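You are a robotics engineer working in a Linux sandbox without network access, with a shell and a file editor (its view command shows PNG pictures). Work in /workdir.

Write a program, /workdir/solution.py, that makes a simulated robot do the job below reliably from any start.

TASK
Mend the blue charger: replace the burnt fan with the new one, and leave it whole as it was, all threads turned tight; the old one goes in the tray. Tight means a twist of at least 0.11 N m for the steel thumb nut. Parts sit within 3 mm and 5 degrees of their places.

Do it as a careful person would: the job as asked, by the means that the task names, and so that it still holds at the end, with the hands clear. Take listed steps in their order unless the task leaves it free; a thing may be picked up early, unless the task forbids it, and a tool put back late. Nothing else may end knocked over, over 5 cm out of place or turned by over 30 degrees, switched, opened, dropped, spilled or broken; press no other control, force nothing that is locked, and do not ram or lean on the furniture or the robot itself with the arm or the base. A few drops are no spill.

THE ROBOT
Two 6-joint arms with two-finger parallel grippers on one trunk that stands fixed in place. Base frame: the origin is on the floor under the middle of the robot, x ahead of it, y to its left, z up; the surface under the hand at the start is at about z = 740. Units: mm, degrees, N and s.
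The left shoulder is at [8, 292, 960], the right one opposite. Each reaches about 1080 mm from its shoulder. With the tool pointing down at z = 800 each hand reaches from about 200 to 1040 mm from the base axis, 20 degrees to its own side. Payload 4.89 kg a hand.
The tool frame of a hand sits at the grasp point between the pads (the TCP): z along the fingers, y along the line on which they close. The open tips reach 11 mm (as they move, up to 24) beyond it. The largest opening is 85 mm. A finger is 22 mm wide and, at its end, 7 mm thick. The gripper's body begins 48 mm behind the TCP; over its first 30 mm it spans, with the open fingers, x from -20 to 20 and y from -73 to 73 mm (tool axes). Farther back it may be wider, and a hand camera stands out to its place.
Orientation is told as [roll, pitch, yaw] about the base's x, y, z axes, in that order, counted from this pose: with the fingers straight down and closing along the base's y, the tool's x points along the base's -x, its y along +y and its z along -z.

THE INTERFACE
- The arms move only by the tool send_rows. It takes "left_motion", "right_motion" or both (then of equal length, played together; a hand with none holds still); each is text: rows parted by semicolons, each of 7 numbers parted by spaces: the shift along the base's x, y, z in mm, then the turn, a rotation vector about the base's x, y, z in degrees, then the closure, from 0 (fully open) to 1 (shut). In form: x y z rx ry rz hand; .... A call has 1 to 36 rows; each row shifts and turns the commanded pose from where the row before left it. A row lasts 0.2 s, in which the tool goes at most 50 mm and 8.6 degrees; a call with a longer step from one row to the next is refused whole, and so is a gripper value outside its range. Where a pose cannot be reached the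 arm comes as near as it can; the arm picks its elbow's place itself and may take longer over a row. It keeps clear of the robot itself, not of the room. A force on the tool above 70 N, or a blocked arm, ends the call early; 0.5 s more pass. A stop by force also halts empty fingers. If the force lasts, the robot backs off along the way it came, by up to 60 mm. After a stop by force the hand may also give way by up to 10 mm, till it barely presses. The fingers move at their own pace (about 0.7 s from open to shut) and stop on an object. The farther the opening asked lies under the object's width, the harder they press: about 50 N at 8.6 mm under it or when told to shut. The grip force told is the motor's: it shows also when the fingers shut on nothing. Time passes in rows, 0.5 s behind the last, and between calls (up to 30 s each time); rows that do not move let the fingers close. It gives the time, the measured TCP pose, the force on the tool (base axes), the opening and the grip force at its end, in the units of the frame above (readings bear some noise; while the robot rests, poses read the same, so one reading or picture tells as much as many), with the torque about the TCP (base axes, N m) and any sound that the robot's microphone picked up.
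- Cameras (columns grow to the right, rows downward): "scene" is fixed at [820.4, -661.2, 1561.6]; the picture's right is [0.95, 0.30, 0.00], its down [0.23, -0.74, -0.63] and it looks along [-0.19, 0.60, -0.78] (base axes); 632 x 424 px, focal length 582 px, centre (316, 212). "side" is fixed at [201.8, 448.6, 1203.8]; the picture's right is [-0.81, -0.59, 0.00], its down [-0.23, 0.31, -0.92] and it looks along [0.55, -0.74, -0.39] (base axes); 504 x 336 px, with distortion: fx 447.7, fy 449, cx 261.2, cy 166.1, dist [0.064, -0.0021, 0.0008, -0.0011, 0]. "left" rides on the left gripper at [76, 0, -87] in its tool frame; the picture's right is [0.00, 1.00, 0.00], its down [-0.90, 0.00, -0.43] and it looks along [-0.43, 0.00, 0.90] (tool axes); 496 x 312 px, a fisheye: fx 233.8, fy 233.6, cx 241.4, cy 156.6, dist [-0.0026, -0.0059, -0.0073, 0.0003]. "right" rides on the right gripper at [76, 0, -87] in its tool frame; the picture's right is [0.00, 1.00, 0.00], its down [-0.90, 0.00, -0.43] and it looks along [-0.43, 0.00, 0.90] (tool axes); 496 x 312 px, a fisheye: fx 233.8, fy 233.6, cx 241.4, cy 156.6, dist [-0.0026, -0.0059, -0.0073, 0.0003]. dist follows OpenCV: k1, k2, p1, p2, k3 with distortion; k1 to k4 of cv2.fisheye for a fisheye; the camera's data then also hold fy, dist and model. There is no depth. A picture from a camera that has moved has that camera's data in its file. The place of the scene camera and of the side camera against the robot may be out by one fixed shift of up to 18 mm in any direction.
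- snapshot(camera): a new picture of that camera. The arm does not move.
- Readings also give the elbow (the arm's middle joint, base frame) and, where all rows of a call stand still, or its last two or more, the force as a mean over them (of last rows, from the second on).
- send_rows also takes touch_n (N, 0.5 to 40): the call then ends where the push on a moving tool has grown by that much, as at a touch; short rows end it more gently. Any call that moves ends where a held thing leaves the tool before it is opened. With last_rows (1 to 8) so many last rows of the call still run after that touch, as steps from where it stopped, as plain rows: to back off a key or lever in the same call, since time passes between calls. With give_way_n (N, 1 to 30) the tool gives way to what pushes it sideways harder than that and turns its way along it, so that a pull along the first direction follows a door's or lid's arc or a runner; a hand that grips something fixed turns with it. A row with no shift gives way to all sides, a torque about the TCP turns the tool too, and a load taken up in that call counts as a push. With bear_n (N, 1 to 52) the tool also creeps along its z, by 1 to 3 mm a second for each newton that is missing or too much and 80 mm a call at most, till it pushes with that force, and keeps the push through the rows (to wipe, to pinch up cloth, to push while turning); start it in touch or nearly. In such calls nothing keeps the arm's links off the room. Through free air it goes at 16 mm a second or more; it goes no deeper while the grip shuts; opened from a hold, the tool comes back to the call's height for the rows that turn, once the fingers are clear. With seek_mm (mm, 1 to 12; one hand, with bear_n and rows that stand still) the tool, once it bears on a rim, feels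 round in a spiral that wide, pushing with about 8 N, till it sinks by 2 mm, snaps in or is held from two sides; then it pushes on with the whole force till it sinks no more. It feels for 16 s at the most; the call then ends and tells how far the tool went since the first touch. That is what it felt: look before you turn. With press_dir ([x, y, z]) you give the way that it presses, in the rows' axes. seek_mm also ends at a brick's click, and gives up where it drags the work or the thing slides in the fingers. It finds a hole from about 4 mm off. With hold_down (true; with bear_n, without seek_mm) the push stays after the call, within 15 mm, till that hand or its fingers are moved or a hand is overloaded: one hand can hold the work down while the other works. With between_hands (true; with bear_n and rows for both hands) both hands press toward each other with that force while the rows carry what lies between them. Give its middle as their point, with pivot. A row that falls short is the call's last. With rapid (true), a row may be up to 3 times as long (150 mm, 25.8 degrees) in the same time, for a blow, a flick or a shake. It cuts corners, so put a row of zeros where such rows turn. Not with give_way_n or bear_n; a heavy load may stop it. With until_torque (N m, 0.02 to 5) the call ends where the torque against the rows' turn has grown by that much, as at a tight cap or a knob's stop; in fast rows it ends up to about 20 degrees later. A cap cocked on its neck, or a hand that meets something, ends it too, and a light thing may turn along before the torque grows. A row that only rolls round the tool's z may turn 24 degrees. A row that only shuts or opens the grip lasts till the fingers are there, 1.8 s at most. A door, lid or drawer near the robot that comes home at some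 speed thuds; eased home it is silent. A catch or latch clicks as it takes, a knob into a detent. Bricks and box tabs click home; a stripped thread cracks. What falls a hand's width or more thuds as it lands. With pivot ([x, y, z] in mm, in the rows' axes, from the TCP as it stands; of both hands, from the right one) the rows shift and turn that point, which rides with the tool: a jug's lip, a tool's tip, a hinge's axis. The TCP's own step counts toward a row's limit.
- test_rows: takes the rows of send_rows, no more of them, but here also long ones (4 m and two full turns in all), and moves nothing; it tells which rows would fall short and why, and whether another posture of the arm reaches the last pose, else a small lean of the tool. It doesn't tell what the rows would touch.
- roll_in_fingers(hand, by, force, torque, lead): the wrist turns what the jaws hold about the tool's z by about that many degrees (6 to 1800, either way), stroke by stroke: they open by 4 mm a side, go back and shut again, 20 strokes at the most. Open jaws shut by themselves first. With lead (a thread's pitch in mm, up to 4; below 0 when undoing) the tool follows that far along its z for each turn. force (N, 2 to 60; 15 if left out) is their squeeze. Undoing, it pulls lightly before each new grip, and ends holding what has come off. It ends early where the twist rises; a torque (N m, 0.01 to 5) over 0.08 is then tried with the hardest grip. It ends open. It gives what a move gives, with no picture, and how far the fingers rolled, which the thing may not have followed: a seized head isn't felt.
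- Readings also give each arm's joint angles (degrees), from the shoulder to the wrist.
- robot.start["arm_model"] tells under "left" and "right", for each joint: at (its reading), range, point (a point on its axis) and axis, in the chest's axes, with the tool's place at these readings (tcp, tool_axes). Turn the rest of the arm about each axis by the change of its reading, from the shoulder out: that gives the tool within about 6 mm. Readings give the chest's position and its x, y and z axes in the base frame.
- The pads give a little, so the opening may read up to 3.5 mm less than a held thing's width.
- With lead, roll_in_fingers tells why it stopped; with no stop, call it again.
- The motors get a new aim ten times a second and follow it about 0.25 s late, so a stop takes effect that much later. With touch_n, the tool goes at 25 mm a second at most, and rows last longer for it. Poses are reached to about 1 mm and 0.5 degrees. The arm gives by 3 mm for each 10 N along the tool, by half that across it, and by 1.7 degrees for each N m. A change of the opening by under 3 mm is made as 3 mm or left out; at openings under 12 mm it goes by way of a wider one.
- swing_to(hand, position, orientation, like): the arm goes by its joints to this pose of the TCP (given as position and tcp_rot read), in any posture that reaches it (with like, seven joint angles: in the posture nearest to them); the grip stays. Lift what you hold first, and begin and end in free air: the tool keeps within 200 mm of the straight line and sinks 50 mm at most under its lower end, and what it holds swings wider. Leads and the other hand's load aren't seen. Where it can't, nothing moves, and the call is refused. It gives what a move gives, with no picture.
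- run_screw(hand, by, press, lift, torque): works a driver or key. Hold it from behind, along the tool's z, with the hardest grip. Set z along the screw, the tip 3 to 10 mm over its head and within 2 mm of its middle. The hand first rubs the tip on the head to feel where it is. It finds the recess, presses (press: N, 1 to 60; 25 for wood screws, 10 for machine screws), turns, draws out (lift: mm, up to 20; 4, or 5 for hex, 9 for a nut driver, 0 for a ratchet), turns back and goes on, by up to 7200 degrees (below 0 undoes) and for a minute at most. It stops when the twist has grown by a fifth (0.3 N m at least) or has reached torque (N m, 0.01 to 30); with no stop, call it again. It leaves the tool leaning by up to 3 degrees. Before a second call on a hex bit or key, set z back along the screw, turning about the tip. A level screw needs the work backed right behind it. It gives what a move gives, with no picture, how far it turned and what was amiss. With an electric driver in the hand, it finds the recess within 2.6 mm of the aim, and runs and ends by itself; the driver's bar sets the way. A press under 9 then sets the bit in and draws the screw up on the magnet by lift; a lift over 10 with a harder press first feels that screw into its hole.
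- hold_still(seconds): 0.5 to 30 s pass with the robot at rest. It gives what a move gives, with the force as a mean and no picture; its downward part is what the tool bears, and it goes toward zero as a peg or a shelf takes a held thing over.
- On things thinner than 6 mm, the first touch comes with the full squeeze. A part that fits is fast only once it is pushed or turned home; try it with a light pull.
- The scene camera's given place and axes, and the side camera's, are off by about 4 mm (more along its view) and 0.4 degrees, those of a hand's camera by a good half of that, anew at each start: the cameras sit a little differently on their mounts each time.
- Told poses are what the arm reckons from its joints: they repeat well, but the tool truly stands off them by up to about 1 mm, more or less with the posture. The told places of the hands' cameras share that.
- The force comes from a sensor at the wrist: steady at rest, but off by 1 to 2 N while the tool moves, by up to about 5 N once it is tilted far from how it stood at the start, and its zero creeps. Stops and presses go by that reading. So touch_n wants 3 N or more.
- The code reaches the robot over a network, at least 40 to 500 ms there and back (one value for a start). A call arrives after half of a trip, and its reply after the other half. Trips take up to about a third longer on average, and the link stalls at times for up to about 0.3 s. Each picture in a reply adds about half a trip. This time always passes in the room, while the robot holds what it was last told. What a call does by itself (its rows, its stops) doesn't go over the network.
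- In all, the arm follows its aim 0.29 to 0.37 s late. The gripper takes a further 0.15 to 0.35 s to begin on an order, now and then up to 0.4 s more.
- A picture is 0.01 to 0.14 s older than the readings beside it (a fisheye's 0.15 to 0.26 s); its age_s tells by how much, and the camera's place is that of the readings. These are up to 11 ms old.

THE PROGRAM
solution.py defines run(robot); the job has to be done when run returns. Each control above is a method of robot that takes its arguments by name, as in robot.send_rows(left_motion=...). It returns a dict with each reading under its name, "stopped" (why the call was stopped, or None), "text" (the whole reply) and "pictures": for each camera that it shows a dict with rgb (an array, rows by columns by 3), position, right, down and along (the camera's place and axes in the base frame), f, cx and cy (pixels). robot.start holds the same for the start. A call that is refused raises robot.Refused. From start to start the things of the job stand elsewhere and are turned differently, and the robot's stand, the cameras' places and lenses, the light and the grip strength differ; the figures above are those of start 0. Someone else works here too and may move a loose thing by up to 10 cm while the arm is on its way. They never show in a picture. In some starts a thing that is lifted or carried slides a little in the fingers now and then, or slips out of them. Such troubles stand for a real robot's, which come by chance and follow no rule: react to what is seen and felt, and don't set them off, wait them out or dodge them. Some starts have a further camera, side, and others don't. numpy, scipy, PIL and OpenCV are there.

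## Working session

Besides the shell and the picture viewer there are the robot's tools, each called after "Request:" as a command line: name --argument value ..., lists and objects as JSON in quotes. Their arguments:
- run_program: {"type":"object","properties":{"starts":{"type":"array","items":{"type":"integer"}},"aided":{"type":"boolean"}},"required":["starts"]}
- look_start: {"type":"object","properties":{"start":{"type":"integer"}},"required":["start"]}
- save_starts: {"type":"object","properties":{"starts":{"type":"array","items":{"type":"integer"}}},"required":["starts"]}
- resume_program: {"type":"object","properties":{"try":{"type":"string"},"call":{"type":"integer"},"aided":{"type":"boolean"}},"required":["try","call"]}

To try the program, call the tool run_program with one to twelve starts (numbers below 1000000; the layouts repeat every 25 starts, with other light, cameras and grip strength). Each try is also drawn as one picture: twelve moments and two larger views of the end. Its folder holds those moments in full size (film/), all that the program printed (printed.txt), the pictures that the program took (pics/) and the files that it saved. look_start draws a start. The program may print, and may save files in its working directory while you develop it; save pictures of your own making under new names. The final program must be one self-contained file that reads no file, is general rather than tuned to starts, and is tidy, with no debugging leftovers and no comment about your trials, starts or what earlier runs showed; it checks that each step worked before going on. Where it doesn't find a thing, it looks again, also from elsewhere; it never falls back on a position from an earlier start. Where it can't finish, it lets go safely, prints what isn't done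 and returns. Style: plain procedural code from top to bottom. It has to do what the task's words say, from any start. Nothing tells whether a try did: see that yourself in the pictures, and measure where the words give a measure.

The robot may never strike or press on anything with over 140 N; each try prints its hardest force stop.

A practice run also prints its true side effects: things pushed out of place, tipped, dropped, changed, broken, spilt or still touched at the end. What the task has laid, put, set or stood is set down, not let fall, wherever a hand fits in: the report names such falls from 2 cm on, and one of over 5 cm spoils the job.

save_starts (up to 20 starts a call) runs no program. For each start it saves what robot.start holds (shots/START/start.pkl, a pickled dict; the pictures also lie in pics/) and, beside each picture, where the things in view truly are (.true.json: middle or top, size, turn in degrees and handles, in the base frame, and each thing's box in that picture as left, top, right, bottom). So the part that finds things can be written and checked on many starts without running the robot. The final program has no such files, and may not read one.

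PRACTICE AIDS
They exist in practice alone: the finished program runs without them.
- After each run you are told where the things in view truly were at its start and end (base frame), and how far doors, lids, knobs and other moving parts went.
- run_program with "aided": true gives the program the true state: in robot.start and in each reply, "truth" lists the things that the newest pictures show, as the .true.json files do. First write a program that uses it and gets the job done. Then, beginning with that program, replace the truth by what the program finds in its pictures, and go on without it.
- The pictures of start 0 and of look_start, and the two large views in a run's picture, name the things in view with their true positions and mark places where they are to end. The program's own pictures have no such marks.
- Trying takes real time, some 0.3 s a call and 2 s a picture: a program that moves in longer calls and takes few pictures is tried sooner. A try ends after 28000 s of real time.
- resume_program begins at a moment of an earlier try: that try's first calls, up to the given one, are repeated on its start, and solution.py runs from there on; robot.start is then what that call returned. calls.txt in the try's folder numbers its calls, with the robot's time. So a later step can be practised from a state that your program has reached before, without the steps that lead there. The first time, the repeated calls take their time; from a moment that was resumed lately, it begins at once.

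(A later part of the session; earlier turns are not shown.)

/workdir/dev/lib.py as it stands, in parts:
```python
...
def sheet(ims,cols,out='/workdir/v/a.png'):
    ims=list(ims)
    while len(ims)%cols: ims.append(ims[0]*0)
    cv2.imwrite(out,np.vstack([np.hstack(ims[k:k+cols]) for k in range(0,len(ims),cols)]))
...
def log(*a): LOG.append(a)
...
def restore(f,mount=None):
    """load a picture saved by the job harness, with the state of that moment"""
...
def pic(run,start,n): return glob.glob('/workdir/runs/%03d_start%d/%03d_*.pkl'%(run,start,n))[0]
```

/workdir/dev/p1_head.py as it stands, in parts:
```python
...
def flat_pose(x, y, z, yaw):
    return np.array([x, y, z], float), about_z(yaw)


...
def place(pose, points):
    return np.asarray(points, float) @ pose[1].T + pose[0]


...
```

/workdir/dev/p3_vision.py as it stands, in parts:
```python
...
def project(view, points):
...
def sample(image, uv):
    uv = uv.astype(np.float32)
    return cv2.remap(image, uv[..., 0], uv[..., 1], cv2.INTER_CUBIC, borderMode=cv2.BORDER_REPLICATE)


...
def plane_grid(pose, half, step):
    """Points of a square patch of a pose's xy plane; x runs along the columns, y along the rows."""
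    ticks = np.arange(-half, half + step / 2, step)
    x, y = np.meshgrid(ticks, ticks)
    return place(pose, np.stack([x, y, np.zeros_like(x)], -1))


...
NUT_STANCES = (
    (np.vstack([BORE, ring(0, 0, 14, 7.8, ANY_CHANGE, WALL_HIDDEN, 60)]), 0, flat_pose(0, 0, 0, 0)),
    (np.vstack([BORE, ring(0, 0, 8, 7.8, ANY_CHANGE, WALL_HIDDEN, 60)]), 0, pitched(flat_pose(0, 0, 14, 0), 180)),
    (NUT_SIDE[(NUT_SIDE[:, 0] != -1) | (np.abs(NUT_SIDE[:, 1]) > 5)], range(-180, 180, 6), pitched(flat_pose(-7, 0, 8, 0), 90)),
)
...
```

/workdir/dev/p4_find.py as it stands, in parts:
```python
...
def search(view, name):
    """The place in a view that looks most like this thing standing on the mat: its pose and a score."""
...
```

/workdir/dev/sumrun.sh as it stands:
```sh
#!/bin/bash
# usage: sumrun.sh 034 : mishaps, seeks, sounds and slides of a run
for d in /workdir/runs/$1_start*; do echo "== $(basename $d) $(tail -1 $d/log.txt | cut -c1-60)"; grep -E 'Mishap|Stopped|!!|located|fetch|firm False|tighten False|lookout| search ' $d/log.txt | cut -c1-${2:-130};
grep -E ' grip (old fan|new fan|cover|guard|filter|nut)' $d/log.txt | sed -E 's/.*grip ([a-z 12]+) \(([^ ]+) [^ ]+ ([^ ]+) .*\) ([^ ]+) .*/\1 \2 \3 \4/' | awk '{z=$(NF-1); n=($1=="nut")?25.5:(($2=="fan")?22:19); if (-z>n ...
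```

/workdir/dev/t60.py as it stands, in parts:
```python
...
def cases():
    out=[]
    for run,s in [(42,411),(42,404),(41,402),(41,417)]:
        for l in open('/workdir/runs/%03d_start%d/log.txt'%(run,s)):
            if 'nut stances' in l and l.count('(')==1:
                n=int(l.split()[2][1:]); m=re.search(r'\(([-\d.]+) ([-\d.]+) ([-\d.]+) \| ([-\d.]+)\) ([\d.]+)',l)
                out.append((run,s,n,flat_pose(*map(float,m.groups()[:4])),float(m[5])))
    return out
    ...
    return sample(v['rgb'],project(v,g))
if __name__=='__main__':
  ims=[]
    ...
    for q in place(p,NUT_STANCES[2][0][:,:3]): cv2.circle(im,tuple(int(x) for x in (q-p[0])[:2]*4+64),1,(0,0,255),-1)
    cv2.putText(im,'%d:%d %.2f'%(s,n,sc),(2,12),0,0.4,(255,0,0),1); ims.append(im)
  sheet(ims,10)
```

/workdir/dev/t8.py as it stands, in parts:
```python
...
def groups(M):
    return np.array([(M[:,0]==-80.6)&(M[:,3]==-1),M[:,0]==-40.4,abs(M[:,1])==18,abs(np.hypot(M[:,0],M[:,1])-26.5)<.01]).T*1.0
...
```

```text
truly, at the start (base frame, mm): blue charger middle [643.0, -126.0, 795.0], turned -94.0 degrees; new fan middle [774.0, -151.0, 754.0], turned 99.0 degrees; white dust filter middle [643.0, -126.0, 828.0], turned -94.0 degrees; grey finger guard middle [643.0, -126.0, 837.0], turned -94.0 degrees; steel thumb nut middle [620.0, -99.0, 848.0], turned -94.0 degrees; steel thumb nut middle [667.0, -153.0, 848.0], turned -94.0 degrees; burnt fan middle [643.0, -131.0, 810.0], turned -94.0 degrees; tray top [630.0, 99.0, 746.0], turned -101.0 degrees; tray middle [630.0, 99.0, 754.0], turned -101.0 degrees; silver finned converter middle [694.0, 310.0, 752.0], turned 3.0 degrees; three-legged ferrite core middle [705.0, -655.0, 769.0], turned -87.0 degrees
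truly, at the end (base frame, mm): blue charger middle [643.0, -126.0, 795.0], turned -94.0 degrees; new fan middle [642.0, -130.0, 810.0], turned -94.0 degrees; white dust filter middle [642.0, -126.0, 828.0], turned -95.0 degrees; grey finger guard middle [642.0, -126.0, 837.0], turned -95.0 degrees; steel thumb nut middle [619.0, -100.0, 848.0], turned -2.0 degrees; steel thumb nut middle [666.0, -153.0, 848.0], turned 105.0 degrees; burnt fan middle [631.0, 99.0, 758.0], turned -101.0 degrees; tray top [630.0, 99.0, 746.0], turned -101.0 degrees; tray middle [630.0, 99.0, 754.0], turned -101.0 degrees; brown return box inner wall middle [563.0, 500.0, 741.0], turned to 0.0 degrees (shut 90.0, open 0.0); silver finned converter middle [694.0, 310.0, 752.0], turned 3.0 degrees; brown return box wall top middle [585.0, 500.0, 741.0], turned to -0.0 degrees (shut 90.0, open 0.0); brown return box front wall middle [608.0, 500.0, 741.0], turned to -0.0 degrees (shut 90.0, open 0.0); brown return box right front ear middle [607.0, 400.0, 741.0], turned to -0.0 degrees (shut 90.0, open 0.0); brown return box left front ear middle [607.0, 600.0, 741.0], turned to -0.0 degrees (shut 90.0, open 0.0); fan leaflet middle [983.0, 46.0, 874.0], turned -87.0 degrees
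truly, parts that move: brown return box inner wall turns from 90 (shut) to 0 (open) degrees: 0 at the start, 0 to 0 on the way, 0 at the end; brown return box wall top turns from 90 (shut) to 0 (open) degrees: -0 at the start, -0 to -0 on the way, -0 at the end; brown return box front wall turns from 90 (shut) to 0 (open) degrees: -0 at the start, -0 to -0 on the way, -0 at the end; brown return box right front ear turns from 90 (shut) to 0 (open) degrees: -0 at the start, -0 to -0 on the way, -0 at the end; brown return box left front ear turns from 90 (shut) to 0 (open) degrees: -0 at the start, -0 to -0 on the way, -0 at the end; brown return box right side turns from 90 (shut) to 0 (open) degrees: 0 at the start, 0 to 0 on the way, 0 at the end; brown return box left side turns from 90 (shut) to 0 (open) degrees: 0 at the start, 0 to 0 on the way, 0 at the end; brown return box right back ear turns from 90 (shut) to 0 (open) degrees: 0 at the start, 0 to 0 on the way, 0 at the end
Mishap: the nut 1 has moved.
Mishap: the nut 1 slipped out of the fingers.
Done: the new fan is in, both nuts are tight and the burnt fan is in the tray.

start 523: the program ran to its end; ended at 1411 s after 997 calls; force stops 0; side effects: fr nut1 on the floor; picture: runs/045_start523/film.png
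truly, at the start (base frame, mm): blue charger middle [668.0, -177.0, 795.0], turned -77.0 degrees; new fan middle [795.0, -284.0, 754.0], turned -6.0 degrees; white dust filter middle [668.0, -177.0, 828.0], turned -77.0 degrees; grey finger guard middle [668.0, -177.0, 837.0], turned -77.0 degrees; steel thumb nut middle [638.0, -158.0, 848.0], turned -77.0 degrees; steel thumb nut middle [698.0, -196.0, 848.0], turned -77.0 degrees; burnt fan middle [669.0, -181.0, 810.0], turned -77.0 degrees; tray top [709.0, 40.0, 746.0], turned -90.0 degrees; tray middle [709.0, 40.0, 754.0], turned -90.0 degrees; silver finned converter middle [694.0, 161.0, 752.0], turned 3.0 degrees; brown return box right front ear middle [607.0, 250.0, 741.0], turned to -0.0 degrees (shut 90.0, open 0.0)
truly, at the end (base frame, mm): blue charger middle [668.0, -176.0, 795.0], turned -77.0 degrees; new fan middle [670.0, -181.0, 810.0], turned -77.0 degrees; white dust filter middle [669.0, -176.0, 828.0], turned -77.0 degrees; grey finger guard middle [669.0, -176.0, 837.0], turned -77.0 degrees; steel thumb nut middle [638.0, -157.0, 848.0], turned -35.0 degrees; steel thumb nut middle [906.0, -469.0, 8.0], turned 171.0 degrees; burnt fan middle [711.0, 41.0, 758.0], turned -90.0 degrees; tray top [709.0, 40.0, 746.0], turned -90.0 degrees; tray middle [709.0, 40.0, 754.0], turned -90.0 degrees; silver finned converter middle [694.0, 161.0, 752.0], turned 3.0 degrees; brown return box right front ear middle [607.0, 250.0, 741.0], turned to -0.0 degrees (shut 90.0, open 0.0); brown return box right side middle [676.0, 250.0, 741.0], turned to 0.0 degrees (shut 90.0, open 0.0); brown return box right back ear middle [743.0, 250.0, 741.0], turned to 0.0 degrees (shut 90.0, open 0.0);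 brown return box left front ear middle [606.0, 451.0, 741.0], turned to -0.0 degrees (shut 90.0, open 0.0); brown return box inner wall middle [563.0, 350.0, 741.0], turned to 0.0 degrees (shut 90.0, open 0.0); brown return box wall top middle [585.0, 350.0, 741.0], turned to -0.0 degrees (shut 90.0, open 0.0)
truly, parts that move: brown return box right front ear turns from 90 (shut) to 0 (open) degrees: -0 at the start, -0 to -0 on the way, -0 at the end; brown return box left front ear turns from 90 (shut) to 0 (open) degrees: -0 at the start, -0 to -0 on the way, -0 at the end; brown return box inner wall turns from 90 (shut) to 0 (open) degrees: 0 at the start, 0 to 0 on the way, 0 at the end; brown return box wall top turns from 90 (shut) to 0 (open) degrees: -0 at the start, -0 to -0 on the way, -0 at the end; brown return box front wall turns from 90 (shut) to 0 (open) degrees: -0 at the start, -0 to -0 on the way, -0 at the end; brown return box left side turns from 90 (shut) to 0 (open) degrees: 0 at the start, 0 to 0 on the way, 0 at the end; brown return box left back ear turns from 90 (shut) to 0 (open) degrees: 0 at the start, 0 to 0 on the way, 0 at the end; brown return box right back ear turns from 90 (shut) to 0 (open) degrees: 0 at the start, 0 to 0 on the way, 0 at the end
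Mishap: the nut 1 did not find its stud.
Mishap: the nut 2 did not find its stud.
Mishap: the nut 2 slipped out of the fingers.
Stopped: the nut 2 is not to be found. Not done: screw the second nut tight.

start 524: the program ran to its end; ended at 751 s after 383 calls; force stops 0; side effects: none; picture: runs/045_start524/film.png
truly, at the start (base frame, mm): blue charger middle [713.0, -154.0, 795.0], turned -104.0 degrees; new fan middle [618.0, -315.0, 754.0], turned 159.0 degrees; white dust filter middle [713.0, -154.0, 828.0], turned -104.0 degrees; grey finger guard middle [713.0, -154.0, 837.0], turned -104.0 degrees; steel thumb nut middle [695.0, -123.0, 848.0], turned -104.0 degrees; steel thumb nut middle [731.0, -184.0, 848.0], turned -104.0 degrees; burnt fan middle [712.0, -158.0, 810.0], turned -104.0 degrees; tray top [875.0, -174.0, 746.0], turned 161.0 degrees; brown return box right front ear middle [657.0, 250.0, 741.0], turned to -0.0 degrees (shut 90.0, open 0.0); silver finned converter middle [744.0, 161.0, 752.0], turned 3.0 degrees; brown return box right side middle [726.0, 250.0, 741.0], turned to 0.0 degrees (shut 90.0, open 0.0); brown return box inner wall middle [613.0, 350.0, 741.0], turned to 0.0 degrees (shut 90.0, open 0.0); brown return box wall top middle [635.0, 350.0, 741.0], turned to -0.0 degrees (shut 90.0, open 0.0); brown return box front wall middle [657.0, 350.0, 741.0], turned to -0.0 degrees (shut 90.0, open 0.0); brown return box right back ear middle [793.0, 250.0, 741.0], turned to 0.0 degrees (shut 90.0, open 0.0); brown return box middle [726.0, 350.0, 741.0], turned -90.0 degrees
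truly, at the end (base frame, mm): blue charger middle [713.0, -154.0, 795.0], turned -104.0 degrees; new fan middle [712.0, -158.0, 810.0], turned -104.0 degrees; white dust filter middle [713.0, -154.0, 828.0], turned -104.0 degrees; grey finger guard middle [713.0, -154.0, 837.0], turned -104.0 degrees; steel thumb nut middle [695.0, -124.0, 848.0], turned 140.0 degrees; steel thumb nut middle [731.0, -185.0, 848.0], turned 165.0 degrees; burnt fan middle [875.0, -174.0, 758.0], turned 161.0 degrees; tray top [875.0, -174.0, 746.0], turned 161.0 degrees; tray middle [875.0, -174.0, 754.0], turned 161.0 degrees; fan leaflet middle [1090.0, -148.0, 874.0], turned -84.0 degrees; brown return box inner wall middle [613.0, 350.0, 741.0], turned to 0.0 degrees (shut 90.0, open 0.0); brown return box left front ear middle [656.0, 451.0, 741.0], turned to -0.0 degrees (shut 90.0, open 0.0); brown return box wall top middle [635.0, 350.0, 741.0], turned to -0.0 degrees (shut 90.0, open 0.0); brown return box front wall middle [657.0, 350.0, 741.0], turned to -0.0 degrees (shut 90.0, open 0.0); brown return box left side middle [726.0, 451.0, 741.0], turned to 0.0 degrees (shut 90.0, open 0.0)
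truly, parts that move: brown return box right front ear turns from 90 (shut) to 0 (open) degrees: -0 at the start, -0 to -0 on the way, -0 at the end; brown return box right side turns from 90 (shut) to 0 (open) degrees: 0 at the start, 0 to 0 on the way, 0 at the end; brown return box inner wall turns from 90 (shut) to 0 (open) degrees: 0 at the start, 0 to 0 on the way, 0 at the end; brown return box wall top turns from 90 (shut) to 0 (open) degrees: -0 at the start, -0 to -0 on the way, -0 at the end; brown return box front wall turns from 90 (shut) to 0 (open) degrees: -0 at the start, -0 to -0 on the way, -0 at the end; brown return box right back ear turns from 90 (shut) to 0 (open) degrees: 0 at the start, 0 to 0 on the way, 0 at the end; brown return box left front ear turns from 90 (shut) to 0 (open) degrees: -0 at the start, -0 to -0 on the way, -0 at the end; brown return box left side turns from 90 (shut) to 0 (open) degrees: 0 at the start, 0 to 0 on the way, 0 at the end
Done: the new fan is in, both nuts are tight and the burnt fan is in the tray.
```

```bash
cd /workdir/dev; ./sumrun.sh 045 140 | grep -v 'it sank and'
```

```text
== 045_start513  802s c383 p53 PRINT Done: the new fan is in, both nuts are 
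== 045_start514 1161s c548 p105 PRINT Done: the new fan is in, both nuts are
 682s c303 p46 PRINT Mishap: the nut 2 has moved.
 753s c347 p63 located nut 2 (628.0 -47.4 750.0 | 30.0) 90.00
 753s c347 p63 fetch nut 2 (632.6 -55.3 766.1 | -60.0) 0.00 (-9.1 0.0 -16.1 | 90.0) (90, 0.0) -24.21 20.72
 858s c403 p80 located nut 2 (568.7 -306.6 750.0 | -66.0) 90.00
 858s c403 p80 fetch nut 2 (575.6 -322.3 768.5 | 114.0) 20.00 (9.8 0.0 -23.2 | -180.0) (0, 62.0) 7.10 38.01
 972s c460 p97 located nut 2 (750.5 -320.0 742.0 | 90.0) 0.00
== 045_start515  775s c374 p54 PRINT Done: the new fan is in, both nuts are 
== 045_start516  733s c384 p54 PRINT Done: the new fan is in, both nuts are 
== 045_start517 1266s c651 p138 PRINT Done: the new fan is in, both nuts are
 155s c67 p14 PRINT Mishap: the nut 1 did not come to stand.
 240s c116 p31 located nut 1 (787.5 -55.4 750.0 | -150.0) 90.00
 240s c116 p31 fetch nut 1 (791.0 -61.5 766.1 | -60.0) 0.00 (-7.0 0.0 -16.1 | -90.0) (90, 0.0) -24.00 40.16
 342s c177 p48 located nut 1 (748.1 -309.8 750.0 | 114.0) 90.00
 342s c177 p48 fetch nut 1 (754.5 -307.0 766.1 | 24.0) 0.00 (-7.0 0.0 -16.1 | 90.0) (90, 0.0) -24.00 65.75
 447s c233 p65 located nut 1 (735.4 -11.0 750.0 | -60.0) 90.00
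 447s c233 p65 fetch nut 1 (741.5 -7.5 766.1 | 30.0) 0.00 (-7.0 0.0 -16.1 | -90.0) (90, 0.0) -24.00 40.02
 552s c290 p82 located nut 1 (668.3 7.7 750.0 | 42.0) 90.00
 552s c290 p82 fetch nut 1 (679.8 -5.0 768.5 | 132.0) 20.00 (9.8 0.0 -23.2 | -90.0) (0, 62.0) 7.10 24.81
 662s c351 p99 located nut 1 (709.0 -275.0 742.0 | 180.0) 0.00
slid[nut 1 -0.0 -33.9 0.00] slid[old fan -0.8 -27.7 0.00] slid[old fan -0.6 -27.8 0.00] slid[cover -0.9 -19.0 2.76] 
== 045_start518  751s c375 p53 PRINT Done: the new fan is in, both nuts are 
== 045_start519  762s c382 p52 PRINT Done: the new fan is in, both nuts are 
slid[cover -0.5 -21.3 0.00] 
== 045_start520  706s c371 p53 PRINT Done: the new fan is in, both nuts are 
== 045_start521 1477s c719 p158 PRINT Done: the new fan is in, both nuts are
 508s c226 p42 PRINT Mishap: the nut 1 has moved.
 584s c270 p59 located nut 1 (786.0 -221.9 750.0 | 150.0) 90.00
 584s c270 p59 fetch nut 1 (777.4 -236.8 768.5 | 60.0) 20.00 (9.8 0.0 -23.2 | 90.0) (0, 62.0) 7.10 22.86
 626s c287 p59 !! None stopped in row 4 (right hand): the held thing left the tool; the commanded pose is now the measured one [821.0, -256.
 626s c287 p59 PRINT Mishap: the nut 1 slipped out of the fingers.
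 692s c331 p76 located nut 1 (832.5 -403.0 756.0 | 180.0) 180.00
 692s c331 p76 fetch nut 1 (836.9 -395.4 768.5 | -120.0) 30.00 (1.4 0.0 -15.2 | -63.4) (90, 60.0) -44.46 40.51
 720s c345 p76 !! None stopped in row 5 (right hand): the held thing left the tool; the commanded pose is now the measured one [836.9, -395.
 720s c345 p76 PRINT Mishap: the nut 1 slipped out of the fingers.
 786s c389 p93 located nut 1 (841.6 -434.8 750.0 | 24.0) 90.00
 786s c389 p93 fetch nut 1 (856.4 -428.3 769.0 | -156.0) 20.00 (8.7 0.0 -23.4 | -180.0) (0, 62.0) 6.54 10.87
 890s c445 p110 located nut 1 (592.8 -165.7 750.0 | 108.0) 90.00
 890s c445 p110 fetch nut 1 (599.5 -163.5 766.1 | 18.0) 0.00 (-7.0 0.0 -16.1 | 90.0) (90, 0.0) -24.00 38.10
1004s c502 p127 located nut 1 (589.5 10.0 750.0 | -90.0) 90.00
1004s c502 p127 fetch nut 1 (572.4 10.0 768.5 | -0.0) 20.00 (9.8 0.0 -23.2 | -90.0) (0, 62.0) 7.10 38.58
1118s c563 p144 located nut 1 (670.0 -219.0 742.0 | 180.0) 0.00
slid[new fan -0.3 -26.0 0.00] slid[cover -0.6 -23.1 0.00] 
== 045_start522 1526s c920 p207 PRINT Done: the new fan is in, both nuts are
 338s c172 p25 search tray (632.5 97.5 742.0 | 80.0) 0.68
 457s c250 p42 PRINT Mishap: the nut 1 has moved.
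 511s c294 p59 located nut 1 (690.0 0.0 756.0 | 180.0) 180.00
 511s c294 p59 fetch nut 1 (694.4 7.6 768.5 | -120.0) 30.00 (1.4 0.0 -15.2 | -63.4) (90, 60.0) -44.46 4.54
 599s c355 p76 located nut 1 (783.5 -73.3 750.0 | 145.1) 90.00
 599s c355 p76 fetch nut 1 (799.6 -75.0 769.0 | 174.0) 20.00 (8.7 0.0 -23.4 | 0.0) (0, 62.0) 6.54 4.44
 624s c365 p76 !! None stopped in row 4 (right hand): the held thing left the tool; the commanded pose is now the measured one [799.7, -75.4
 624s c365 p76 PRINT Mishap: the nut 1 slipped out of the fingers.
 680s c409 p93 located nut 1 (792.7 -12.8 750.0 | 13.1) 90.00
 680s c409 p93 fetch nut 1 (787.5 -17.5 766.1 | -138.0) 0.00 (-7.0 0.0 -16.1 | -151.1) (90, 0.0) -24.00 34.65
 770s c466 p110 located nut 1 (536.8 -2.2 750.0 | 48.0) 90.00
 770s c466 p110 fetch nut 1 (548.3 10.5 768.5 | -132.0) 20.00 (9.8 0.0 -23.2 | -180.0) (0, 62.0) 7.10 18.17
 852s c522 p127 located nut 1 (784.3 7.7 750.0 | 103.1) 90.00
 852s c522 p127 fetch nut 1 (795.8 -5.0 768.5 | 132.0) 20.00 (9.8 0.0 -23.2 | 0.0) (0, 62.0) 7.10 25.80
 948s c583 p144 located nut 1 (750.6 -87.3 750.0 | -66.0) 90.00
 948s c583 p144 fetch nut 1 (763.1 -81.8 768.5 | 24.0) 20.00 (-6.6 0.0 -22.0 | -90.0) (90, 20.0) -31.94 24.92
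1044s c642 p161 located nut 1 (536.8 -41.3 750.0 | 79.1) 90.00
1044s c642 p161 fetch nut 1 (537.7 -43.9 766.1 | -72.0) 0.00 (-2.7 0.0 -16.1 | -151.1) (90, 0.0) -24.43 12.78
1137s c703 p178 located nut 1 (584.0 18.2 750.0 | 145.1) 90.00
1137s c703 p178 fetch nut 1 (601.1 16.4 768.5 | 174.0) 20.00 (9.8 0.0 -23.2 | 0.0) (0, 62.0) 7.10 7.47
1235s c763 p195 located nut 1 (740.5 180.0 742.0 | -90.0) 0.00
== 045_start523 1406s c995 p311 PRINT Stopped: the nut 2 is not to be found.
 445s c247 p44 PRINT Mishap: the nut 1 did not find its stud.
 517s c296 p61 located nut 1 (760.0 -71.0 742.0 | 180.0) 0.00
 685s c391 p69 PRINT Mishap: the nut 2 did not find its stud.
 755s c440 p86 located nut 2 (810.2 -208.5 750.0 | 163.1) 90.00
 755s c440 p86 fetch nut 2 (826.4 -205.0 767.7 | 12.0) 10.00 (-13.3 0.0 -20.3 | -180.0) (90, 10.0) -30.35 25.26
 788s c457 p86 !! None stopped in row 6 (right hand): the held thing left the tool; the commanded pose is now the measured one [569.0, -303.
 788s c457 p86 PRINT Mishap: the nut 2 slipped out of the fingers.
 858s c520 p111 located
 900s c558 p127 located
 940s c596 p143 located
 981s c634 p159 located
1025s c672 p175 located
1067s c710 p191 located
1087s c729 p199 located
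1154s c786 p223 located
1174s c805 p231 located
1198s c824 p239 located
1220s c843 p247 located
1241s c862 p255 located
1262s c881 p263 located
1286s c900 p271 located
1311s c919 p279 located
1335s c938 p287 located
1358s c957 p295 located
1384s c976 p303 located
1406s c995 p311 located
1406s c995 p311 PRINT Stopped: the nut 2 is not to be found. Not done: screw the second nut tight.
slid[nut 1 0.5 -35.0 0.00] slid[nut 1 0.5 -34.8 0.00] slid[nut 2 0.4 -36.8 0.00] slid[nut 2 0.4 -35.0 0.00] 
== 045_start524  748s c381 p53 PRINT Done: the new fan is in, both nuts are 
 710s c358 p49 tighten False 99.70
 717s c362 p49 firm False 16.20
```

```bash
cd /workdir/runs; cat 045_start523/log.txt | cut -c1-150 | sed -n '/home cover/,$p' | grep -v -E 'stroke|measure charger|speck' | head -90
```

```text
 404s c217 p39 home cover True 1.42 0.50 0.98
 410s c221 p40 stack cover (668.7 -177.0 798.0 | -76.5) 0.96
 410s c221 p40 NEXT nut 1 None set()
 418s c225 p41 measure nut 1 (790.5 -130.0 742.0 | 161.8) 0.95 0.65
 430s c234 p41 NEXT nut 1 nut 1 set()
 432s c236 p42 stack guard (669.4 -176.0 798.0 | -76.3) 0.99
 435s c239 p43 grip nut 1 (0.5 -0.9 -35.0 | 0.0) 0.00 0.86 0.70
 445s c246 p43 tips False 10.40
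 445s c247 p44 grip nut 1 (0.5 -0.9 -34.8 | 0.0) 0.00 0.87 0.60
 445s c247 p44 nut on False 838.91
 445s c247 p44 PRINT Mishap: the nut 1 did not find its stud.
 448s c249 p44 NEXT nut 1 nut 1 {'nut 1'}
 448s c249 p44 park nut 1 (760.0 -70.0 742.0 | 166.8) 0.00 28.08
 463s c253 p44 down nut 1 True (760.1 -70.0 729.8 | 167.1) 729.75
 466s c255 p44 NEXT nut 1 None {'nut 1'}
 474s c258 p45 stack guard (668.8 -175.9 798.0 | -76.5) 0.94
 474s c258 p45 nut there nut 1 (-24.3 -25.7 49.5 | 0.0) 0.10
 517s c296 p61 close 0.82
 517s c296 p61 nut stances (760.0 -71.0 742.0 | 0.0) 0.84 (759.0 -71.0 742.0 | 0.0) 0.78
 517s c296 p61 located nut 1 (760.0 -71.0 742.0 | 180.0) 0.00
 517s c296 p61 NEXT nut 1 None set()
 522s c301 p62 measure nut 1 (761.0 -70.7 742.0 | -180.0) 0.99 0.85
 529s c305 p62 NEXT nut 1 nut 1 set()
 538s c308 p63 stack guard (669.1 -176.3 798.0 | -76.4) 0.99
 541s c311 p64 grip nut 1 (0.0 0.3 -24.2 | 0.0) 0.00 1.00 0.50
 544s c313 p64 tips True 3.20
 544s c314 p65 grip nut 1 (0.0 0.2 -24.7 | 0.0) 0.00 1.00 0.50
 544s c314 p65 nut on True 846.09
 562s c321 p65 pull True
 640s c358 p65 tighten True 29.00
 646s c362 p65 firm True 0.30
 650s c365 p65 NEXT nut 2 None set()
 654s c369 p66 measure nut 2 (589.0 -28.7 742.0 | 154.9) 0.91 0.86
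 666s c378 p66 NEXT nut 2 nut 2 set()
 672s c380 p67 stack guard (668.9 -176.3 798.0 | -76.7) 0.99
 674s c383 p68 grip nut 2 (0.4 0.2 -36.8 | 0.0) 0.00 0.84 0.45
 685s c390 p68 tips False 10.80
 685s c391 p69 grip nut 2 (0.4 -1.1 -35.0 | -0.0) 0.00 0.83 0.55
 685s c391 p69 nut on False 838.82
 685s c391 p69 PRINT Mishap: the nut 2 did not find its stud.
 688s c393 p69 NEXT nut 2 nut 2 {'nut 2'}
 688s c393 p69 park nut 2 (800.0 -190.0 742.0 | 157.4) 0.00 29.40
 702s c397 p69 down nut 2 True (799.9 -189.6 729.6 | 157.1) 729.61
 705s c399 p69 NEXT nut 2 None {'nut 2'}
 712s c402 p70 stack guard (668.5 -175.8 798.0 | -76.7) 0.95
 712s c402 p70 nut there nut 2 (25.7 24.3 43.0 | 0.0) 0.24
 755s c440 p86 close 0.82
 755s c440 p86 nut stances (817.0 -207.0 742.0 | 12.0) 0.61
 755s c440 p86 located nut 2 (810.2 -208.5 750.0 | 163.1) 90.00
 755s c440 p86 fetch nut 2 (826.4 -205.0 767.7 | 12.0) 10.00 (-13.3 0.0 -20.3 | -180.0) (90, 10.0) -30.35 25.26
 780s c454 p86 NEXT nut 2 nut 2 {'nut 2'}
 780s c454 p86 park nut 2 (580.0 -290.0 742.0 | 93.3) 10.00 25.88
 788s c457 p86 !! None stopped in row 6 (right hand): the held thing left the tool; the commanded pose is now the measured one [569.0, -303.1, 911.8] 
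 788s c457 p86 PRINT Mishap: the nut 2 slipped out of the fingers.
 792s c460 p86 NEXT nut 2 None {'nut 2'}
 795s c463 p87 stack guard (668.7 -176.1 798.0 | -76.8) 0.95
 795s c463 p87 nut there nut 2 (25.7 24.3 43.0 | 0.0) 0.28
 839s c501 p103 close 0.32
 858s c520 p111 close 0.31
 858s c520 p111 located
 900s c558 p127 close 0.24
 900s c558 p127 located
 940s c596 p143 close 0.29
 940s c596 p143 located
 981s c634 p159 close 0.35
 981s c634 p159 located
1025s c672 p175 close 0.28
1025s c672 p175 located
1067s c710 p191 close 0.25
1067s c710 p191 located
1087s c729 p199 located
1134s c767 p215 close 0.19
1154s c786 p223 close 0.28
1154s c786 p223 located
1174s c805 p231 located
1198s c824 p239 located
1220s c843 p247 located
1241s c862 p255 located
1262s c881 p263 located
1286s c900 p271 located
1311s c919 p279 located
1335s c938 p287 located
1358s c957 p295 located
1384s c976 p303 located
1406s c995 p311 located
1406s c995 p311 PRINT Stopped: the nut 2 is not to be found. Not done: screw the second nut tight.
```

```bash
cd /workdir/runs; for s in 514 517 521 522; do echo == $s; grep -E 'park nut|down nut|fetch|stances|Mishap' 045_start$s/log.txt | cut -c1-150; done; echo; grep -E ' grip nut' 0[34]*/log.txt | awk '{z=$9; if (z<-28 || z>-23.2) print}' | cut -c1-120 | head -60
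```

```text
== 514
 156s c64 p12 park nut 1 (600.0 -60.0 742.0 | 171.8) 0.00 31.50
 170s c70 p14 down nut 1 True (599.6 -59.9 741.3 | 171.9) 741.25
 289s c114 p16 park nut 2 (580.0 -130.0 742.0 | -13.8) 0.00 35.65
 307s c120 p18 down nut 2 True (580.3 -129.8 741.8 | -14.1) 741.74
 682s c303 p46 PRINT Mishap: the nut 2 has moved.
 753s c347 p63 nut stances (631.5 -53.5 742.0 | -60.0) 0.66
 753s c347 p63 fetch nut 2 (632.6 -55.3 766.1 | -60.0) 0.00 (-9.1 0.0 -16.1 | 90.0) (90, 0.0) -24.21 20.72
 775s c356 p63 park nut 2 (580.0 -310.0 742.0 | -62.6) 0.00 30.13
 792s c360 p63 down nut 2 True (580.7 -309.8 750.0 | -62.6) 741.96
 858s c403 p80 nut stances (571.5 -313.0 742.0 | -66.0) 0.66
 858s c403 p80 fetch nut 2 (575.6 -322.3 768.5 | 114.0) 20.00 (9.8 0.0 -23.2 | -180.0) (0, 62.0) 7.10 38.01
 886s c413 p80 park nut 2 (750.0 -320.0 742.0 | 87.2) 62.00 13.01
 905s c417 p80 down nut 2 True (750.1 -320.9 743.2 | 87.1) 742.05
 972s c460 p97 nut stances (750.5 -320.0 742.0 | 0.0) 0.85 (749.5 -320.0 742.0 | 0.0) 0.77
== 517
 141s c61 p12 park nut 1 (750.0 -240.0 742.0 | 153.8) 0.00 24.76
 155s c67 p14 down nut 1 True (749.8 -240.1 730.7 | 153.8) 730.61
 155s c67 p14 PRINT Mishap: the nut 1 did not come to stand.
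 162s c69 p14 park nut 1 (790.0 -60.0 742.0 | 166.8) 0.00 26.44
 177s c73 p14 down nut 1 True (790.6 -60.3 730.8 | 166.8) 730.70
 240s c116 p31 nut stances (791.0 -61.5 742.0 | -60.0) 0.53
 240s c116 p31 fetch nut 1 (791.0 -61.5 766.1 | -60.0) 0.00 (-7.0 0.0 -16.1 | -90.0) (90, 0.0) -24.00 40.16
 267s c130 p31 park nut 1 (760.0 -300.0 742.0 | 158.9) 0.00 27.23
 282s c134 p31 down nut 1 True (759.6 -299.9 750.0 | 158.8) 741.96
 342s c177 p48 nut stances (754.5 -307.0 742.0 | 24.0) 0.56
 342s c177 p48 fetch nut 1 (754.5 -307.0 766.1 | 24.0) 0.00 (-7.0 0.0 -16.1 | 90.0) (90, 0.0) -24.00 65.75
 365s c186 p48 park nut 1 (750.0 -10.0 742.0 | -98.8) 0.00 28.03
 382s c190 p48 down nut 1 True (749.9 -9.9 749.5 | -98.9) 741.51
 447s c233 p65 nut stances (741.5 -7.5 742.0 | 30.0) 0.51
 447s c233 p65 fetch nut 1 (741.5 -7.5 766.1 | 30.0) 0.00 (-7.0 0.0 -16.1 | -90.0) (90, 0.0) -24.00 40.02
 471s c243 p65 park nut 1 (680.0 0.0 742.0 | 83.9) 0.00 35.26
 488s c247 p65 down nut 1 True (680.2 -0.5 750.3 | 84.1) 742.22
 552s c290 p82 nut stances (673.0 2.5 742.0 | -48.0) 0.56
 552s c290 p82 fetch nut 1 (679.8 -5.0 768.5 | 132.0) 20.00 (9.8 0.0 -23.2 | -90.0) (0, 62.0) 7.10 24.81
 583s c304 p82 park nut 1 (710.0 -280.0 742.0 | -179.4) 62.00 34.81
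 603s c308 p82 down nut 1 True (709.8 -279.4 742.9 | -179.5) 741.79
 662s c351 p99 nut stances (709.0 -275.0 742.0 | 0.0) 0.85 (709.0 -275.0 742.0 | 0.0) 0.74
 772s c398 p101 park nut 2 (810.0 0.0 742.0 | 170.3) 0.00 49.45
 785s c404 p103 down nut 2 True (810.3 0.1 741.6 | 170.1) 741.59
== 521
 141s c57 p12 park nut 1 (820.0 -180.0 742.0 | 137.9) 0.00 37.57
 155s c63 p14 down nut 1 True (819.5 -180.3 741.6 | 137.9) 741.53
 274s c107 p16 park nut 2 (620.0 -50.0 742.0 | 112.0) 0.00 24.60
 289s c113 p18 down nut 2 True (620.5 -49.7 741.2 | 112.0) 741.14
 508s c226 p42 PRINT Mishap: the nut 1 has moved.
 584s c270 p59 nut stances (782.5 -228.0 742.0 | -120.0) 0.69
 584s c270 p59 fetch nut 1 (777.4 -236.8 768.5 | 60.0) 20.00 (9.8 0.0 -23.2 | 90.0) (0, 62.0) 7.10 22.86
 617s c284 p59 park nut 1 (820.0 -240.0 742.0 | 3.5) 62.00 60.19
 626s c287 p59 PRINT Mishap: the nut 1 slipped out of the fingers.
 692s c331 p76 nut stances (833.5 -403.0 742.0 | 0.0) 0.47 (832.5 -403.0 742.0 | 0.0) 0.66
 692s c331 p76 fetch nut 1 (836.9 -395.4 768.5 | -120.0) 30.00 (1.4 0.0 -15.2 | -63.4) (90, 60.0) -44.46 40.51
 720s c345 p76 PRINT Mishap: the nut 1 slipped out of the fingers.
 786s c389 p93 nut stances (848.0 -432.0 742.0 | 24.0) 0.53
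 786s c389 p93 fetch nut 1 (856.4 -428.3 769.0 | -156.0) 20.00 (8.7 0.0 -23.4 | -180.0) (0, 62.0) 6.54 10.87
 806s c398 p93 park nut 1 (600.0 -160.0 742.0 | 102.9) 62.00 23.57
 823s c402 p93 down nut 1 True (600.0 -160.0 744.0 | 102.7) 742.88
 890s c445 p110 nut stances (599.5 -163.5 742.0 | 18.0) 0.64
 890s c445 p110 fetch nut 1 (599.5 -163.5 766.1 | 18.0) 0.00 (-7.0 0.0 -16.1 | 90.0) (90, 0.0) -24.00 38.10
 913s c454 p110 park nut 1 (590.0 10.0 742.0 | -92.2) 0.00 36.54
 930s c458 p110 down nut 1 True (590.3 9.8 753.3 | -92.6) 745.23
1004s c502 p127 nut stances (582.5 10.0 742.0 | -180.0) 0.63
1004s c502 p127 fetch nut 1 (572.4 10.0 768.5 | -0.0) 20.00 (9.8 0.0 -23.2 | -90.0) (0, 62.0) 7.10 38.58
1034s c516 p127 park nut 1 (670.0 -220.0 742.0 | -173.8) 62.00 28.54
1052s c520 p127 down nut 1 True (670.0 -219.7 742.8 | -173.7) 741.71
1118s c563 p144 nut stances (670.0 -219.0 742.0 | 0.0) 0.86 (669.0 -219.0 742.0 | 0.0) 0.76
== 522
 136s c67 p12 park nut 1 (760.0 -40.0 742.0 | 168.9) 0.00 32.70
 149s c73 p14 down nut 1 True (760.7 -39.9 741.3 | 169.0) 741.34
 263s c127 p16 park nut 2 (740.0 30.0 742.0 | 114.1) 0.00 28.03
 276s c133 p18 down nut 2 True (739.3 29.6 742.0 | 114.1) 741.99
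 457s c250 p42 PRINT Mishap: the nut 1 has moved.
 511s c294 p59 nut stances (690.0 1.0 742.0 | 0.0) 0.57 (690.0 0.0 742.0 | 0.0) 0.81
 511s c294 p59 fetch nut 1 (694.4 7.6 768.5 | -120.0) 30.00 (1.4 0.0 -15.2 | -63.4) (90, 60.0) -44.46 4.54
 533s c308 p59 park nut 1 (800.0 -80.0 742.0 | -164.7) 60.00 23.91
 550s c312 p59 down nut 1 True (800.3 -79.9 754.4 | -164.8) 743.51
 599s c355 p76 nut stances (790.5 -74.0 742.0 | -6.0) 0.65
 599s c355 p76 fetch nut 1 (799.6 -75.0 769.0 | 174.0) 20.00 (8.7 0.0 -23.4 | 0.0) (0, 62.0) 6.54 4.44
 624s c365 p76 PRINT Mishap: the nut 1 slipped out of the fingers.
 680s c409 p93 nut stances (787.5 -17.5 742.0 | -138.0) 0.62
 680s c409 p93 fetch nut 1 (787.5 -17.5 766.1 | -138.0) 0.00 (-7.0 0.0 -16.1 | -151.1) (90, 0.0) -24.00 34.65
 696s c418 p93 park nut 1 (550.0 0.0 742.0 | 7.6) 0.00 30.13
 717s c423 p93 down nut 1 True (550.0 0.0 749.5 | 7.5) 741.47
 770s c466 p110 nut stances (541.5 3.0 742.0 | 48.0) 0.61
 770s c466 p110 fetch nut 1 (548.3 10.5 768.5 | -132.0) 20.00 (9.8 0.0 -23.2 | -180.0) (0, 62.0) 7.10 18.17
 787s c475 p110 park nut 1 (790.0 0.0 742.0 | 110.8) 62.00 22.83
 802s c479 p110 down nut 1 True (790.2 -0.7 743.1 | 110.6) 741.95
 852s c522 p127 nut stances (789.0 2.5 742.0 | -48.0) 0.58
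 852s c522 p127 fetch nut 1 (795.8 -5.0 768.5 | 132.0) 20.00 (9.8 0.0 -23.2 | 0.0) (0, 62.0) 7.10 25.80
 880s c536 p127 park nut 1 (760.0 -90.0 742.0 | -74.7) 62.00 8.96
 898s c540 p127 down nut 1 True (759.7 -89.2 747.2 | -74.4) 746.06
 948s c583 p144 nut stances (757.0 -84.5 742.0 | 24.0) 0.60
 948s c583 p144 fetch nut 1 (763.1 -81.8 768.5 | 24.0) 20.00 (-6.6 0.0 -22.0 | -90.0) (90, 20.0) -31.94 24.92
 972s c595 p144 park nut 1 (550.0 -50.0 742.0 | 84.5) 20.00 15.78
 989s c599 p144 down nut 1 True (549.8 -49.7 749.5 | 84.3) 741.46
1044s c642 p161 nut stances (539.0 -48.0 742.0 | -72.0) 0.61
1044s c642 p161 fetch nut 1 (537.7 -43.9 766.1 | -72.0) 0.00 (-2.7 0.0 -16.1 | -151.1) (90, 0.0) -24.43 12.78
1067s c656 p161 park nut 1 (590.0 10.0 742.0 | -73.3) 0.00 18.04
1084s c660 p161 down nut 1 True (590.2 9.4 749.7 | 167.8) 741.64
1137s c703 p178 nut stances (591.0 17.5 742.0 | -6.0) 0.64
1137s c703 p178 fetch nut 1 (601.1 16.4 768.5 | 174.0) 20.00 (9.8 0.0 -23.2 | 0.0) (0, 62.0) 7.10 7.47
1165s c716 p178 park nut 1 (740.0 180.0 742.0 | -57.0) 62.00 26.19
1183s c720 p178 down nut 1 True (740.2 179.7 744.4 | -57.1) 743.33
1235s c763 p195 nut stances (740.5 180.0 742.0 | 0.0) 0.82 (739.5 180.0 742.0 | 0.0) 0.77

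033_start100/log.txt: 144s c66 p13 grip nut 1 (-0.0 -0.2 -25.8 | -0.0) 0.00 1.00 0.55
033_start100/log.txt: 155s c70 p14 grip nut 1 (-0.0 -0.0 -25.5 | 0.0) 0.00 1.00 0.60
033_start100/log.txt: 264s c116 p17 grip nut 2 (0.0 -0.3 -23.0 | -0.0) 0.00 1.00 0.55
033_start100/log.txt: 275s c120 p18 grip nut 2 (0.0 0.2 -23.3 | 0.0) 0.00 1.00 0.45
033_start100/log.txt: 480s c253 p43 grip nut 1 (0.3 0.1 -24.9 | 0.0) 0.00 0.99 0.55
033_start100/log.txt: 484s c256 p44 grip nut 1 (0.3 0.3 -24.7 | 0.0) 0.00 1.00 0.70
033_start100/log.txt: 484s c257 p45 grip nut 1 (0.3 0.3 -24.8 | 0.0) 0.00 1.00 0.65
033_start100/log.txt: 797s c435 p83 grip nut 2 (-0.1 -0.1 -24.0 | -0.0) 0.00 1.00 0.65
033_start100/log.txt: 806s c443 p84 grip nut 2 (-0.1 -0.0 -23.7 | -0.0) 0.00 1.00 0.75
033_start100/log.txt: 812s c445 p85 grip nut 2 (-0.1 0.0 -23.6 | 0.0) 0.00 1.00 0.70
033_start203/log.txt: 174s c77 p13 grip nut 1 (-0.0 -0.1 -25.7 | 0.0) 0.00 1.00 0.70
033_start203/log.txt: 186s c81 p14 grip nut 1 (-0.0 0.1 -26.1 | -0.0) 0.00 1.00 0.80
033_start203/log.txt: 304s c125 p17 grip nut 2 (-0.0 0.2 -25.5 | 0.0) 0.00 1.00 0.95
033_start203/log.txt: 316s c129 p18 grip nut 2 (-0.0 0.2 -25.0 | -0.0) 0.00 1.00 1.00
033_start203/log.txt: 559s c254 p43 grip nut 1 (-0.3 0.3 -23.8 | -0.0) 0.00 1.00 1.00
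033_start203/log.txt: 571s c262 p44 grip nut 1 (-0.3 -0.1 -23.9 | -0.0) 0.00 1.00 1.00
033_start203/log.txt: 578s c264 p45 grip nut 1 (-0.3 0.1 -23.3 | 0.0) 0.00 1.00 1.00
033_start203/log.txt: 706s c332 p65 grip nut 1 (0.1 0.1 -24.5 | -0.0) 0.00 0.99 0.90
033_start203/log.txt: 712s c336 p66 grip nut 1 (0.1 0.3 -24.9 | 0.0) 0.00 1.00 0.95
033_start203/log.txt: 712s c337 p67 grip nut 1 (0.1 0.2 -25.0 | 0.0) 0.00 1.00 0.95
033_start203/log.txt: 874s c406 p70 grip nut 2 (0.1 -0.2 -23.0 | -0.0) 0.00 1.00 1.00
033_start203/log.txt: 880s c410 p71 grip nut 2 (0.1 -0.1 -21.2 | 0.0) 0.00 1.00 1.00
033_start203/log.txt: 887s c412 p72 grip nut 2 (0.1 0.2 -23.4 | -0.0) 0.00 1.00 1.00
033_start206/log.txt: 135s c59 p13 grip nut 1 (-0.0 0.2 -25.0 | 0.0) 0.00 1.00 0.90
033_start206/log.txt: 146s c63 p14 grip nut 1 (-0.0 0.2 -25.3 | 0.0) 0.00 1.00 0.65
033_start206/log.txt: 252s c105 p17 grip nut 2 (-0.0 0.1 -26.0 | -0.0) 0.00 1.00 1.00
033_start206/log.txt: 262s c109 p18 grip nut 2 (-0.0 0.2 -29.5 | 0.0) 0.00 1.00 0.95
033_start206/log.txt: 482s c239 p44 grip nut 1 (-0.6 0.1 -23.8 | -0.0) 0.00 1.00 0.85
033_start206/log.txt: 486s c242 p45 grip nut 1 (-0.6 0.1 -24.5 | -0.0) 0.00 1.00 0.95
033_start206/log.txt: 486s c243 p46 grip nut 1 (-0.6 0.1 -24.6 | -0.0) 0.00 1.00 0.90
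033_start206/log.txt: 630s c314 p49 grip nut 2 (-0.2 0.2 -23.0 | -0.0) 0.00 1.00 1.00
033_start206/log.txt: 636s c318 p50 grip nut 2 (-0.2 0.3 -22.7 | -0.0) 0.00 1.00 1.00
033_start206/log.txt: 636s c319 p51 grip nut 2 (-0.2 0.3 -22.7 | -0.0) 0.00 1.00 1.00
033_start214/log.txt: 142s c62 p13 grip nut 1 (0.0 0.4 -24.9 | 0.0) 0.00 1.00 0.90
033_start214/log.txt: 152s c66 p14 grip nut 1 (0.0 0.4 -24.3 | -0.0) 0.00 1.00 0.80
033_start214/log.txt: 264s c118 p17 grip nut 2 (-0.0 -0.0 -25.7 | -0.0) 0.00 0.98 0.75
033_start214/log.txt: 275s c122 p18 grip nut 2 (-0.0 -0.2 -25.2 | -0.0) 0.00 1.00 0.85
033_start214/log.txt: 476s c247 p43 grip nut 1 (-0.1 -0.0 -25.5 | -0.0) 0.00 1.00 0.75
033_start214/log.txt: 486s c255 p44 grip nut 1 (-0.1 -0.1 -24.6 | 0.0) 0.00 1.00 0.85
033_start214/log.txt: 486s c256 p45 grip nut 1 (-0.1 -0.1 -24.6 | 0.0) 0.00 1.00 0.85
033_start214/log.txt: 617s c319 p48 grip nut 2 (-0.3 -0.1 -23.2 | -0.0) 0.00 1.00 0.75
033_start214/log.txt: 626s c327 p49 grip nut 2 (-0.3 -0.0 -23.3 | -0.0) 0.00 1.00 0.85
033_start214/log.txt: 626s c328 p50 grip nut 2 (-0.3 -0.1 -23.1 | -0.0) 0.00 1.00 0.95
034_start301/log.txt: 137s c67 p13 grip nut 1 (-0.0 0.1 -25.3 | -0.0) 0.00 1.00 0.85
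034_start301/log.txt: 148s c71 p14 grip nut 1 (-0.0 0.3 -25.0 | 0.0) 0.00 1.00 0.90
034_start301/log.txt: 262s c125 p17 grip nut 2 (-0.0 0.2 -25.2 | -0.0) 0.00 1.00 1.00
034_start301/log.txt: 272s c129 p18 grip nut 2 (-0.0 0.1 -25.2 | -0.0) 0.00 1.00 1.00
034_start301/log.txt: 490s c276 p47 grip nut 1 (0.3 0.3 -24.9 | -0.0) 0.00 1.00 1.00
034_start301/log.txt: 497s c282 p48 grip nut 1 (0.3 0.1 -24.8 | -0.0) 0.00 1.00 1.00
034_start301/log.txt: 497s c283 p49 grip nut 1 (0.3 0.2 -24.9 | -0.0) 0.00 1.00 1.00
034_start301/log.txt: 628s c347 p52 grip nut 2 (0.5 0.2 -24.2 | -0.0) 0.00 1.00 1.00
034_start301/log.txt: 632s c350 p53 grip nut 2 (0.5 0.3 -24.1 | -0.0) 0.00 1.00 1.00
034_start301/log.txt: 632s c351 p54 grip nut 2 (0.5 0.3 -24.3 | 0.0) 0.00 1.00 1.00
034_start302/log.txt: 143s c64 p13 grip nut 1 (-0.0 0.2 -25.4 | -0.0) 0.00 0.99 0.70
034_start302/log.txt: 154s c68 p14 grip nut 1 (-0.0 0.2 -25.0 | -0.0) 0.00 1.00 0.75
034_start302/log.txt: 273s c120 p17 grip nut 2 (-0.0 0.1 -26.2 | -0.0) 0.00 1.00 0.75
034_start302/log.txt: 284s c124 p18 grip nut 2 (-0.0 0.1 -26.0 | -0.0) 0.00 1.00 0.80
034_start302/log.txt: 503s c254 p43 grip nut 1 (-0.2 0.2 -25.7 | -0.0) 0.00 1.00 0.85
034_start302/log.txt: 513s c262 p44 grip nut 1 (-0.2 0.0 -24.5 | -0.0) 0.00 1.00 0.80
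034_start302/log.txt: 519s c264 p45 grip nut 1 (-0.2 0.1 -24.4 | 0.0) 0.00 1.00 0.80
```

```bash
cd /workdir/dev; cat > t62.py <<'E'
from lib import *
import re,sys
def cases(runs):
    out=[]
    for d in sorted(sum((glob.glob('/workdir/runs/%03d_start*'%r) for r in runs),[])):
        run,s=int(d.split('/')[-1][:3]),int(d.split('start')[-1])
        for l in open(d+'/log.txt'):
            if 'nut stances' in l and l.count('(')==1:
                n=int(l.split()[2][1:]); m=re.search(r'\(([-\d.]+) ([-\d.]+) ([-\d.]+) \| ([-\d.]+)\) ([\d.]+)',l)
                out.append((run,s,n,flat_pose(*map(float,m.groups()[:4])),float(m[5])))
    return out
def ortho(v,c,z,half=16,step=0.2):
    g=plane_grid(flat_pose(c[0],c[1],z,0),half,step)
    return sample(v['rgb'],project(v,g))
if __name__=='__main__':
  ims=[]
  for run,s,n,p,sc in cases([43,45]):
    vs=[restore(pic(run,s,k)) for k in range(n-7,n+1)]
    im=np.mean([ortho(v,p[0],p[0][2]+9) for v in vs],0)
    im=np.ascontiguousarray((255*(np.clip(im,0,255)[...,::-1]/255)**0.9).astype(np.uint8))
    for q in place(p,NUT_STANCES[2][0][:,:3]): cv2.circle(im,tuple(int(x) for x in (q-p[0])[:2]*5+80),1,(0,0,255),-1)
    cv2.putText(im,'%d:%d %.2f'%(s,n,sc),(2,12),0,0.45,(255,0,0),1); ims.append(im)
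  sheet(ims,9)
E
python3 t62.py
```

```text
(no output)
```

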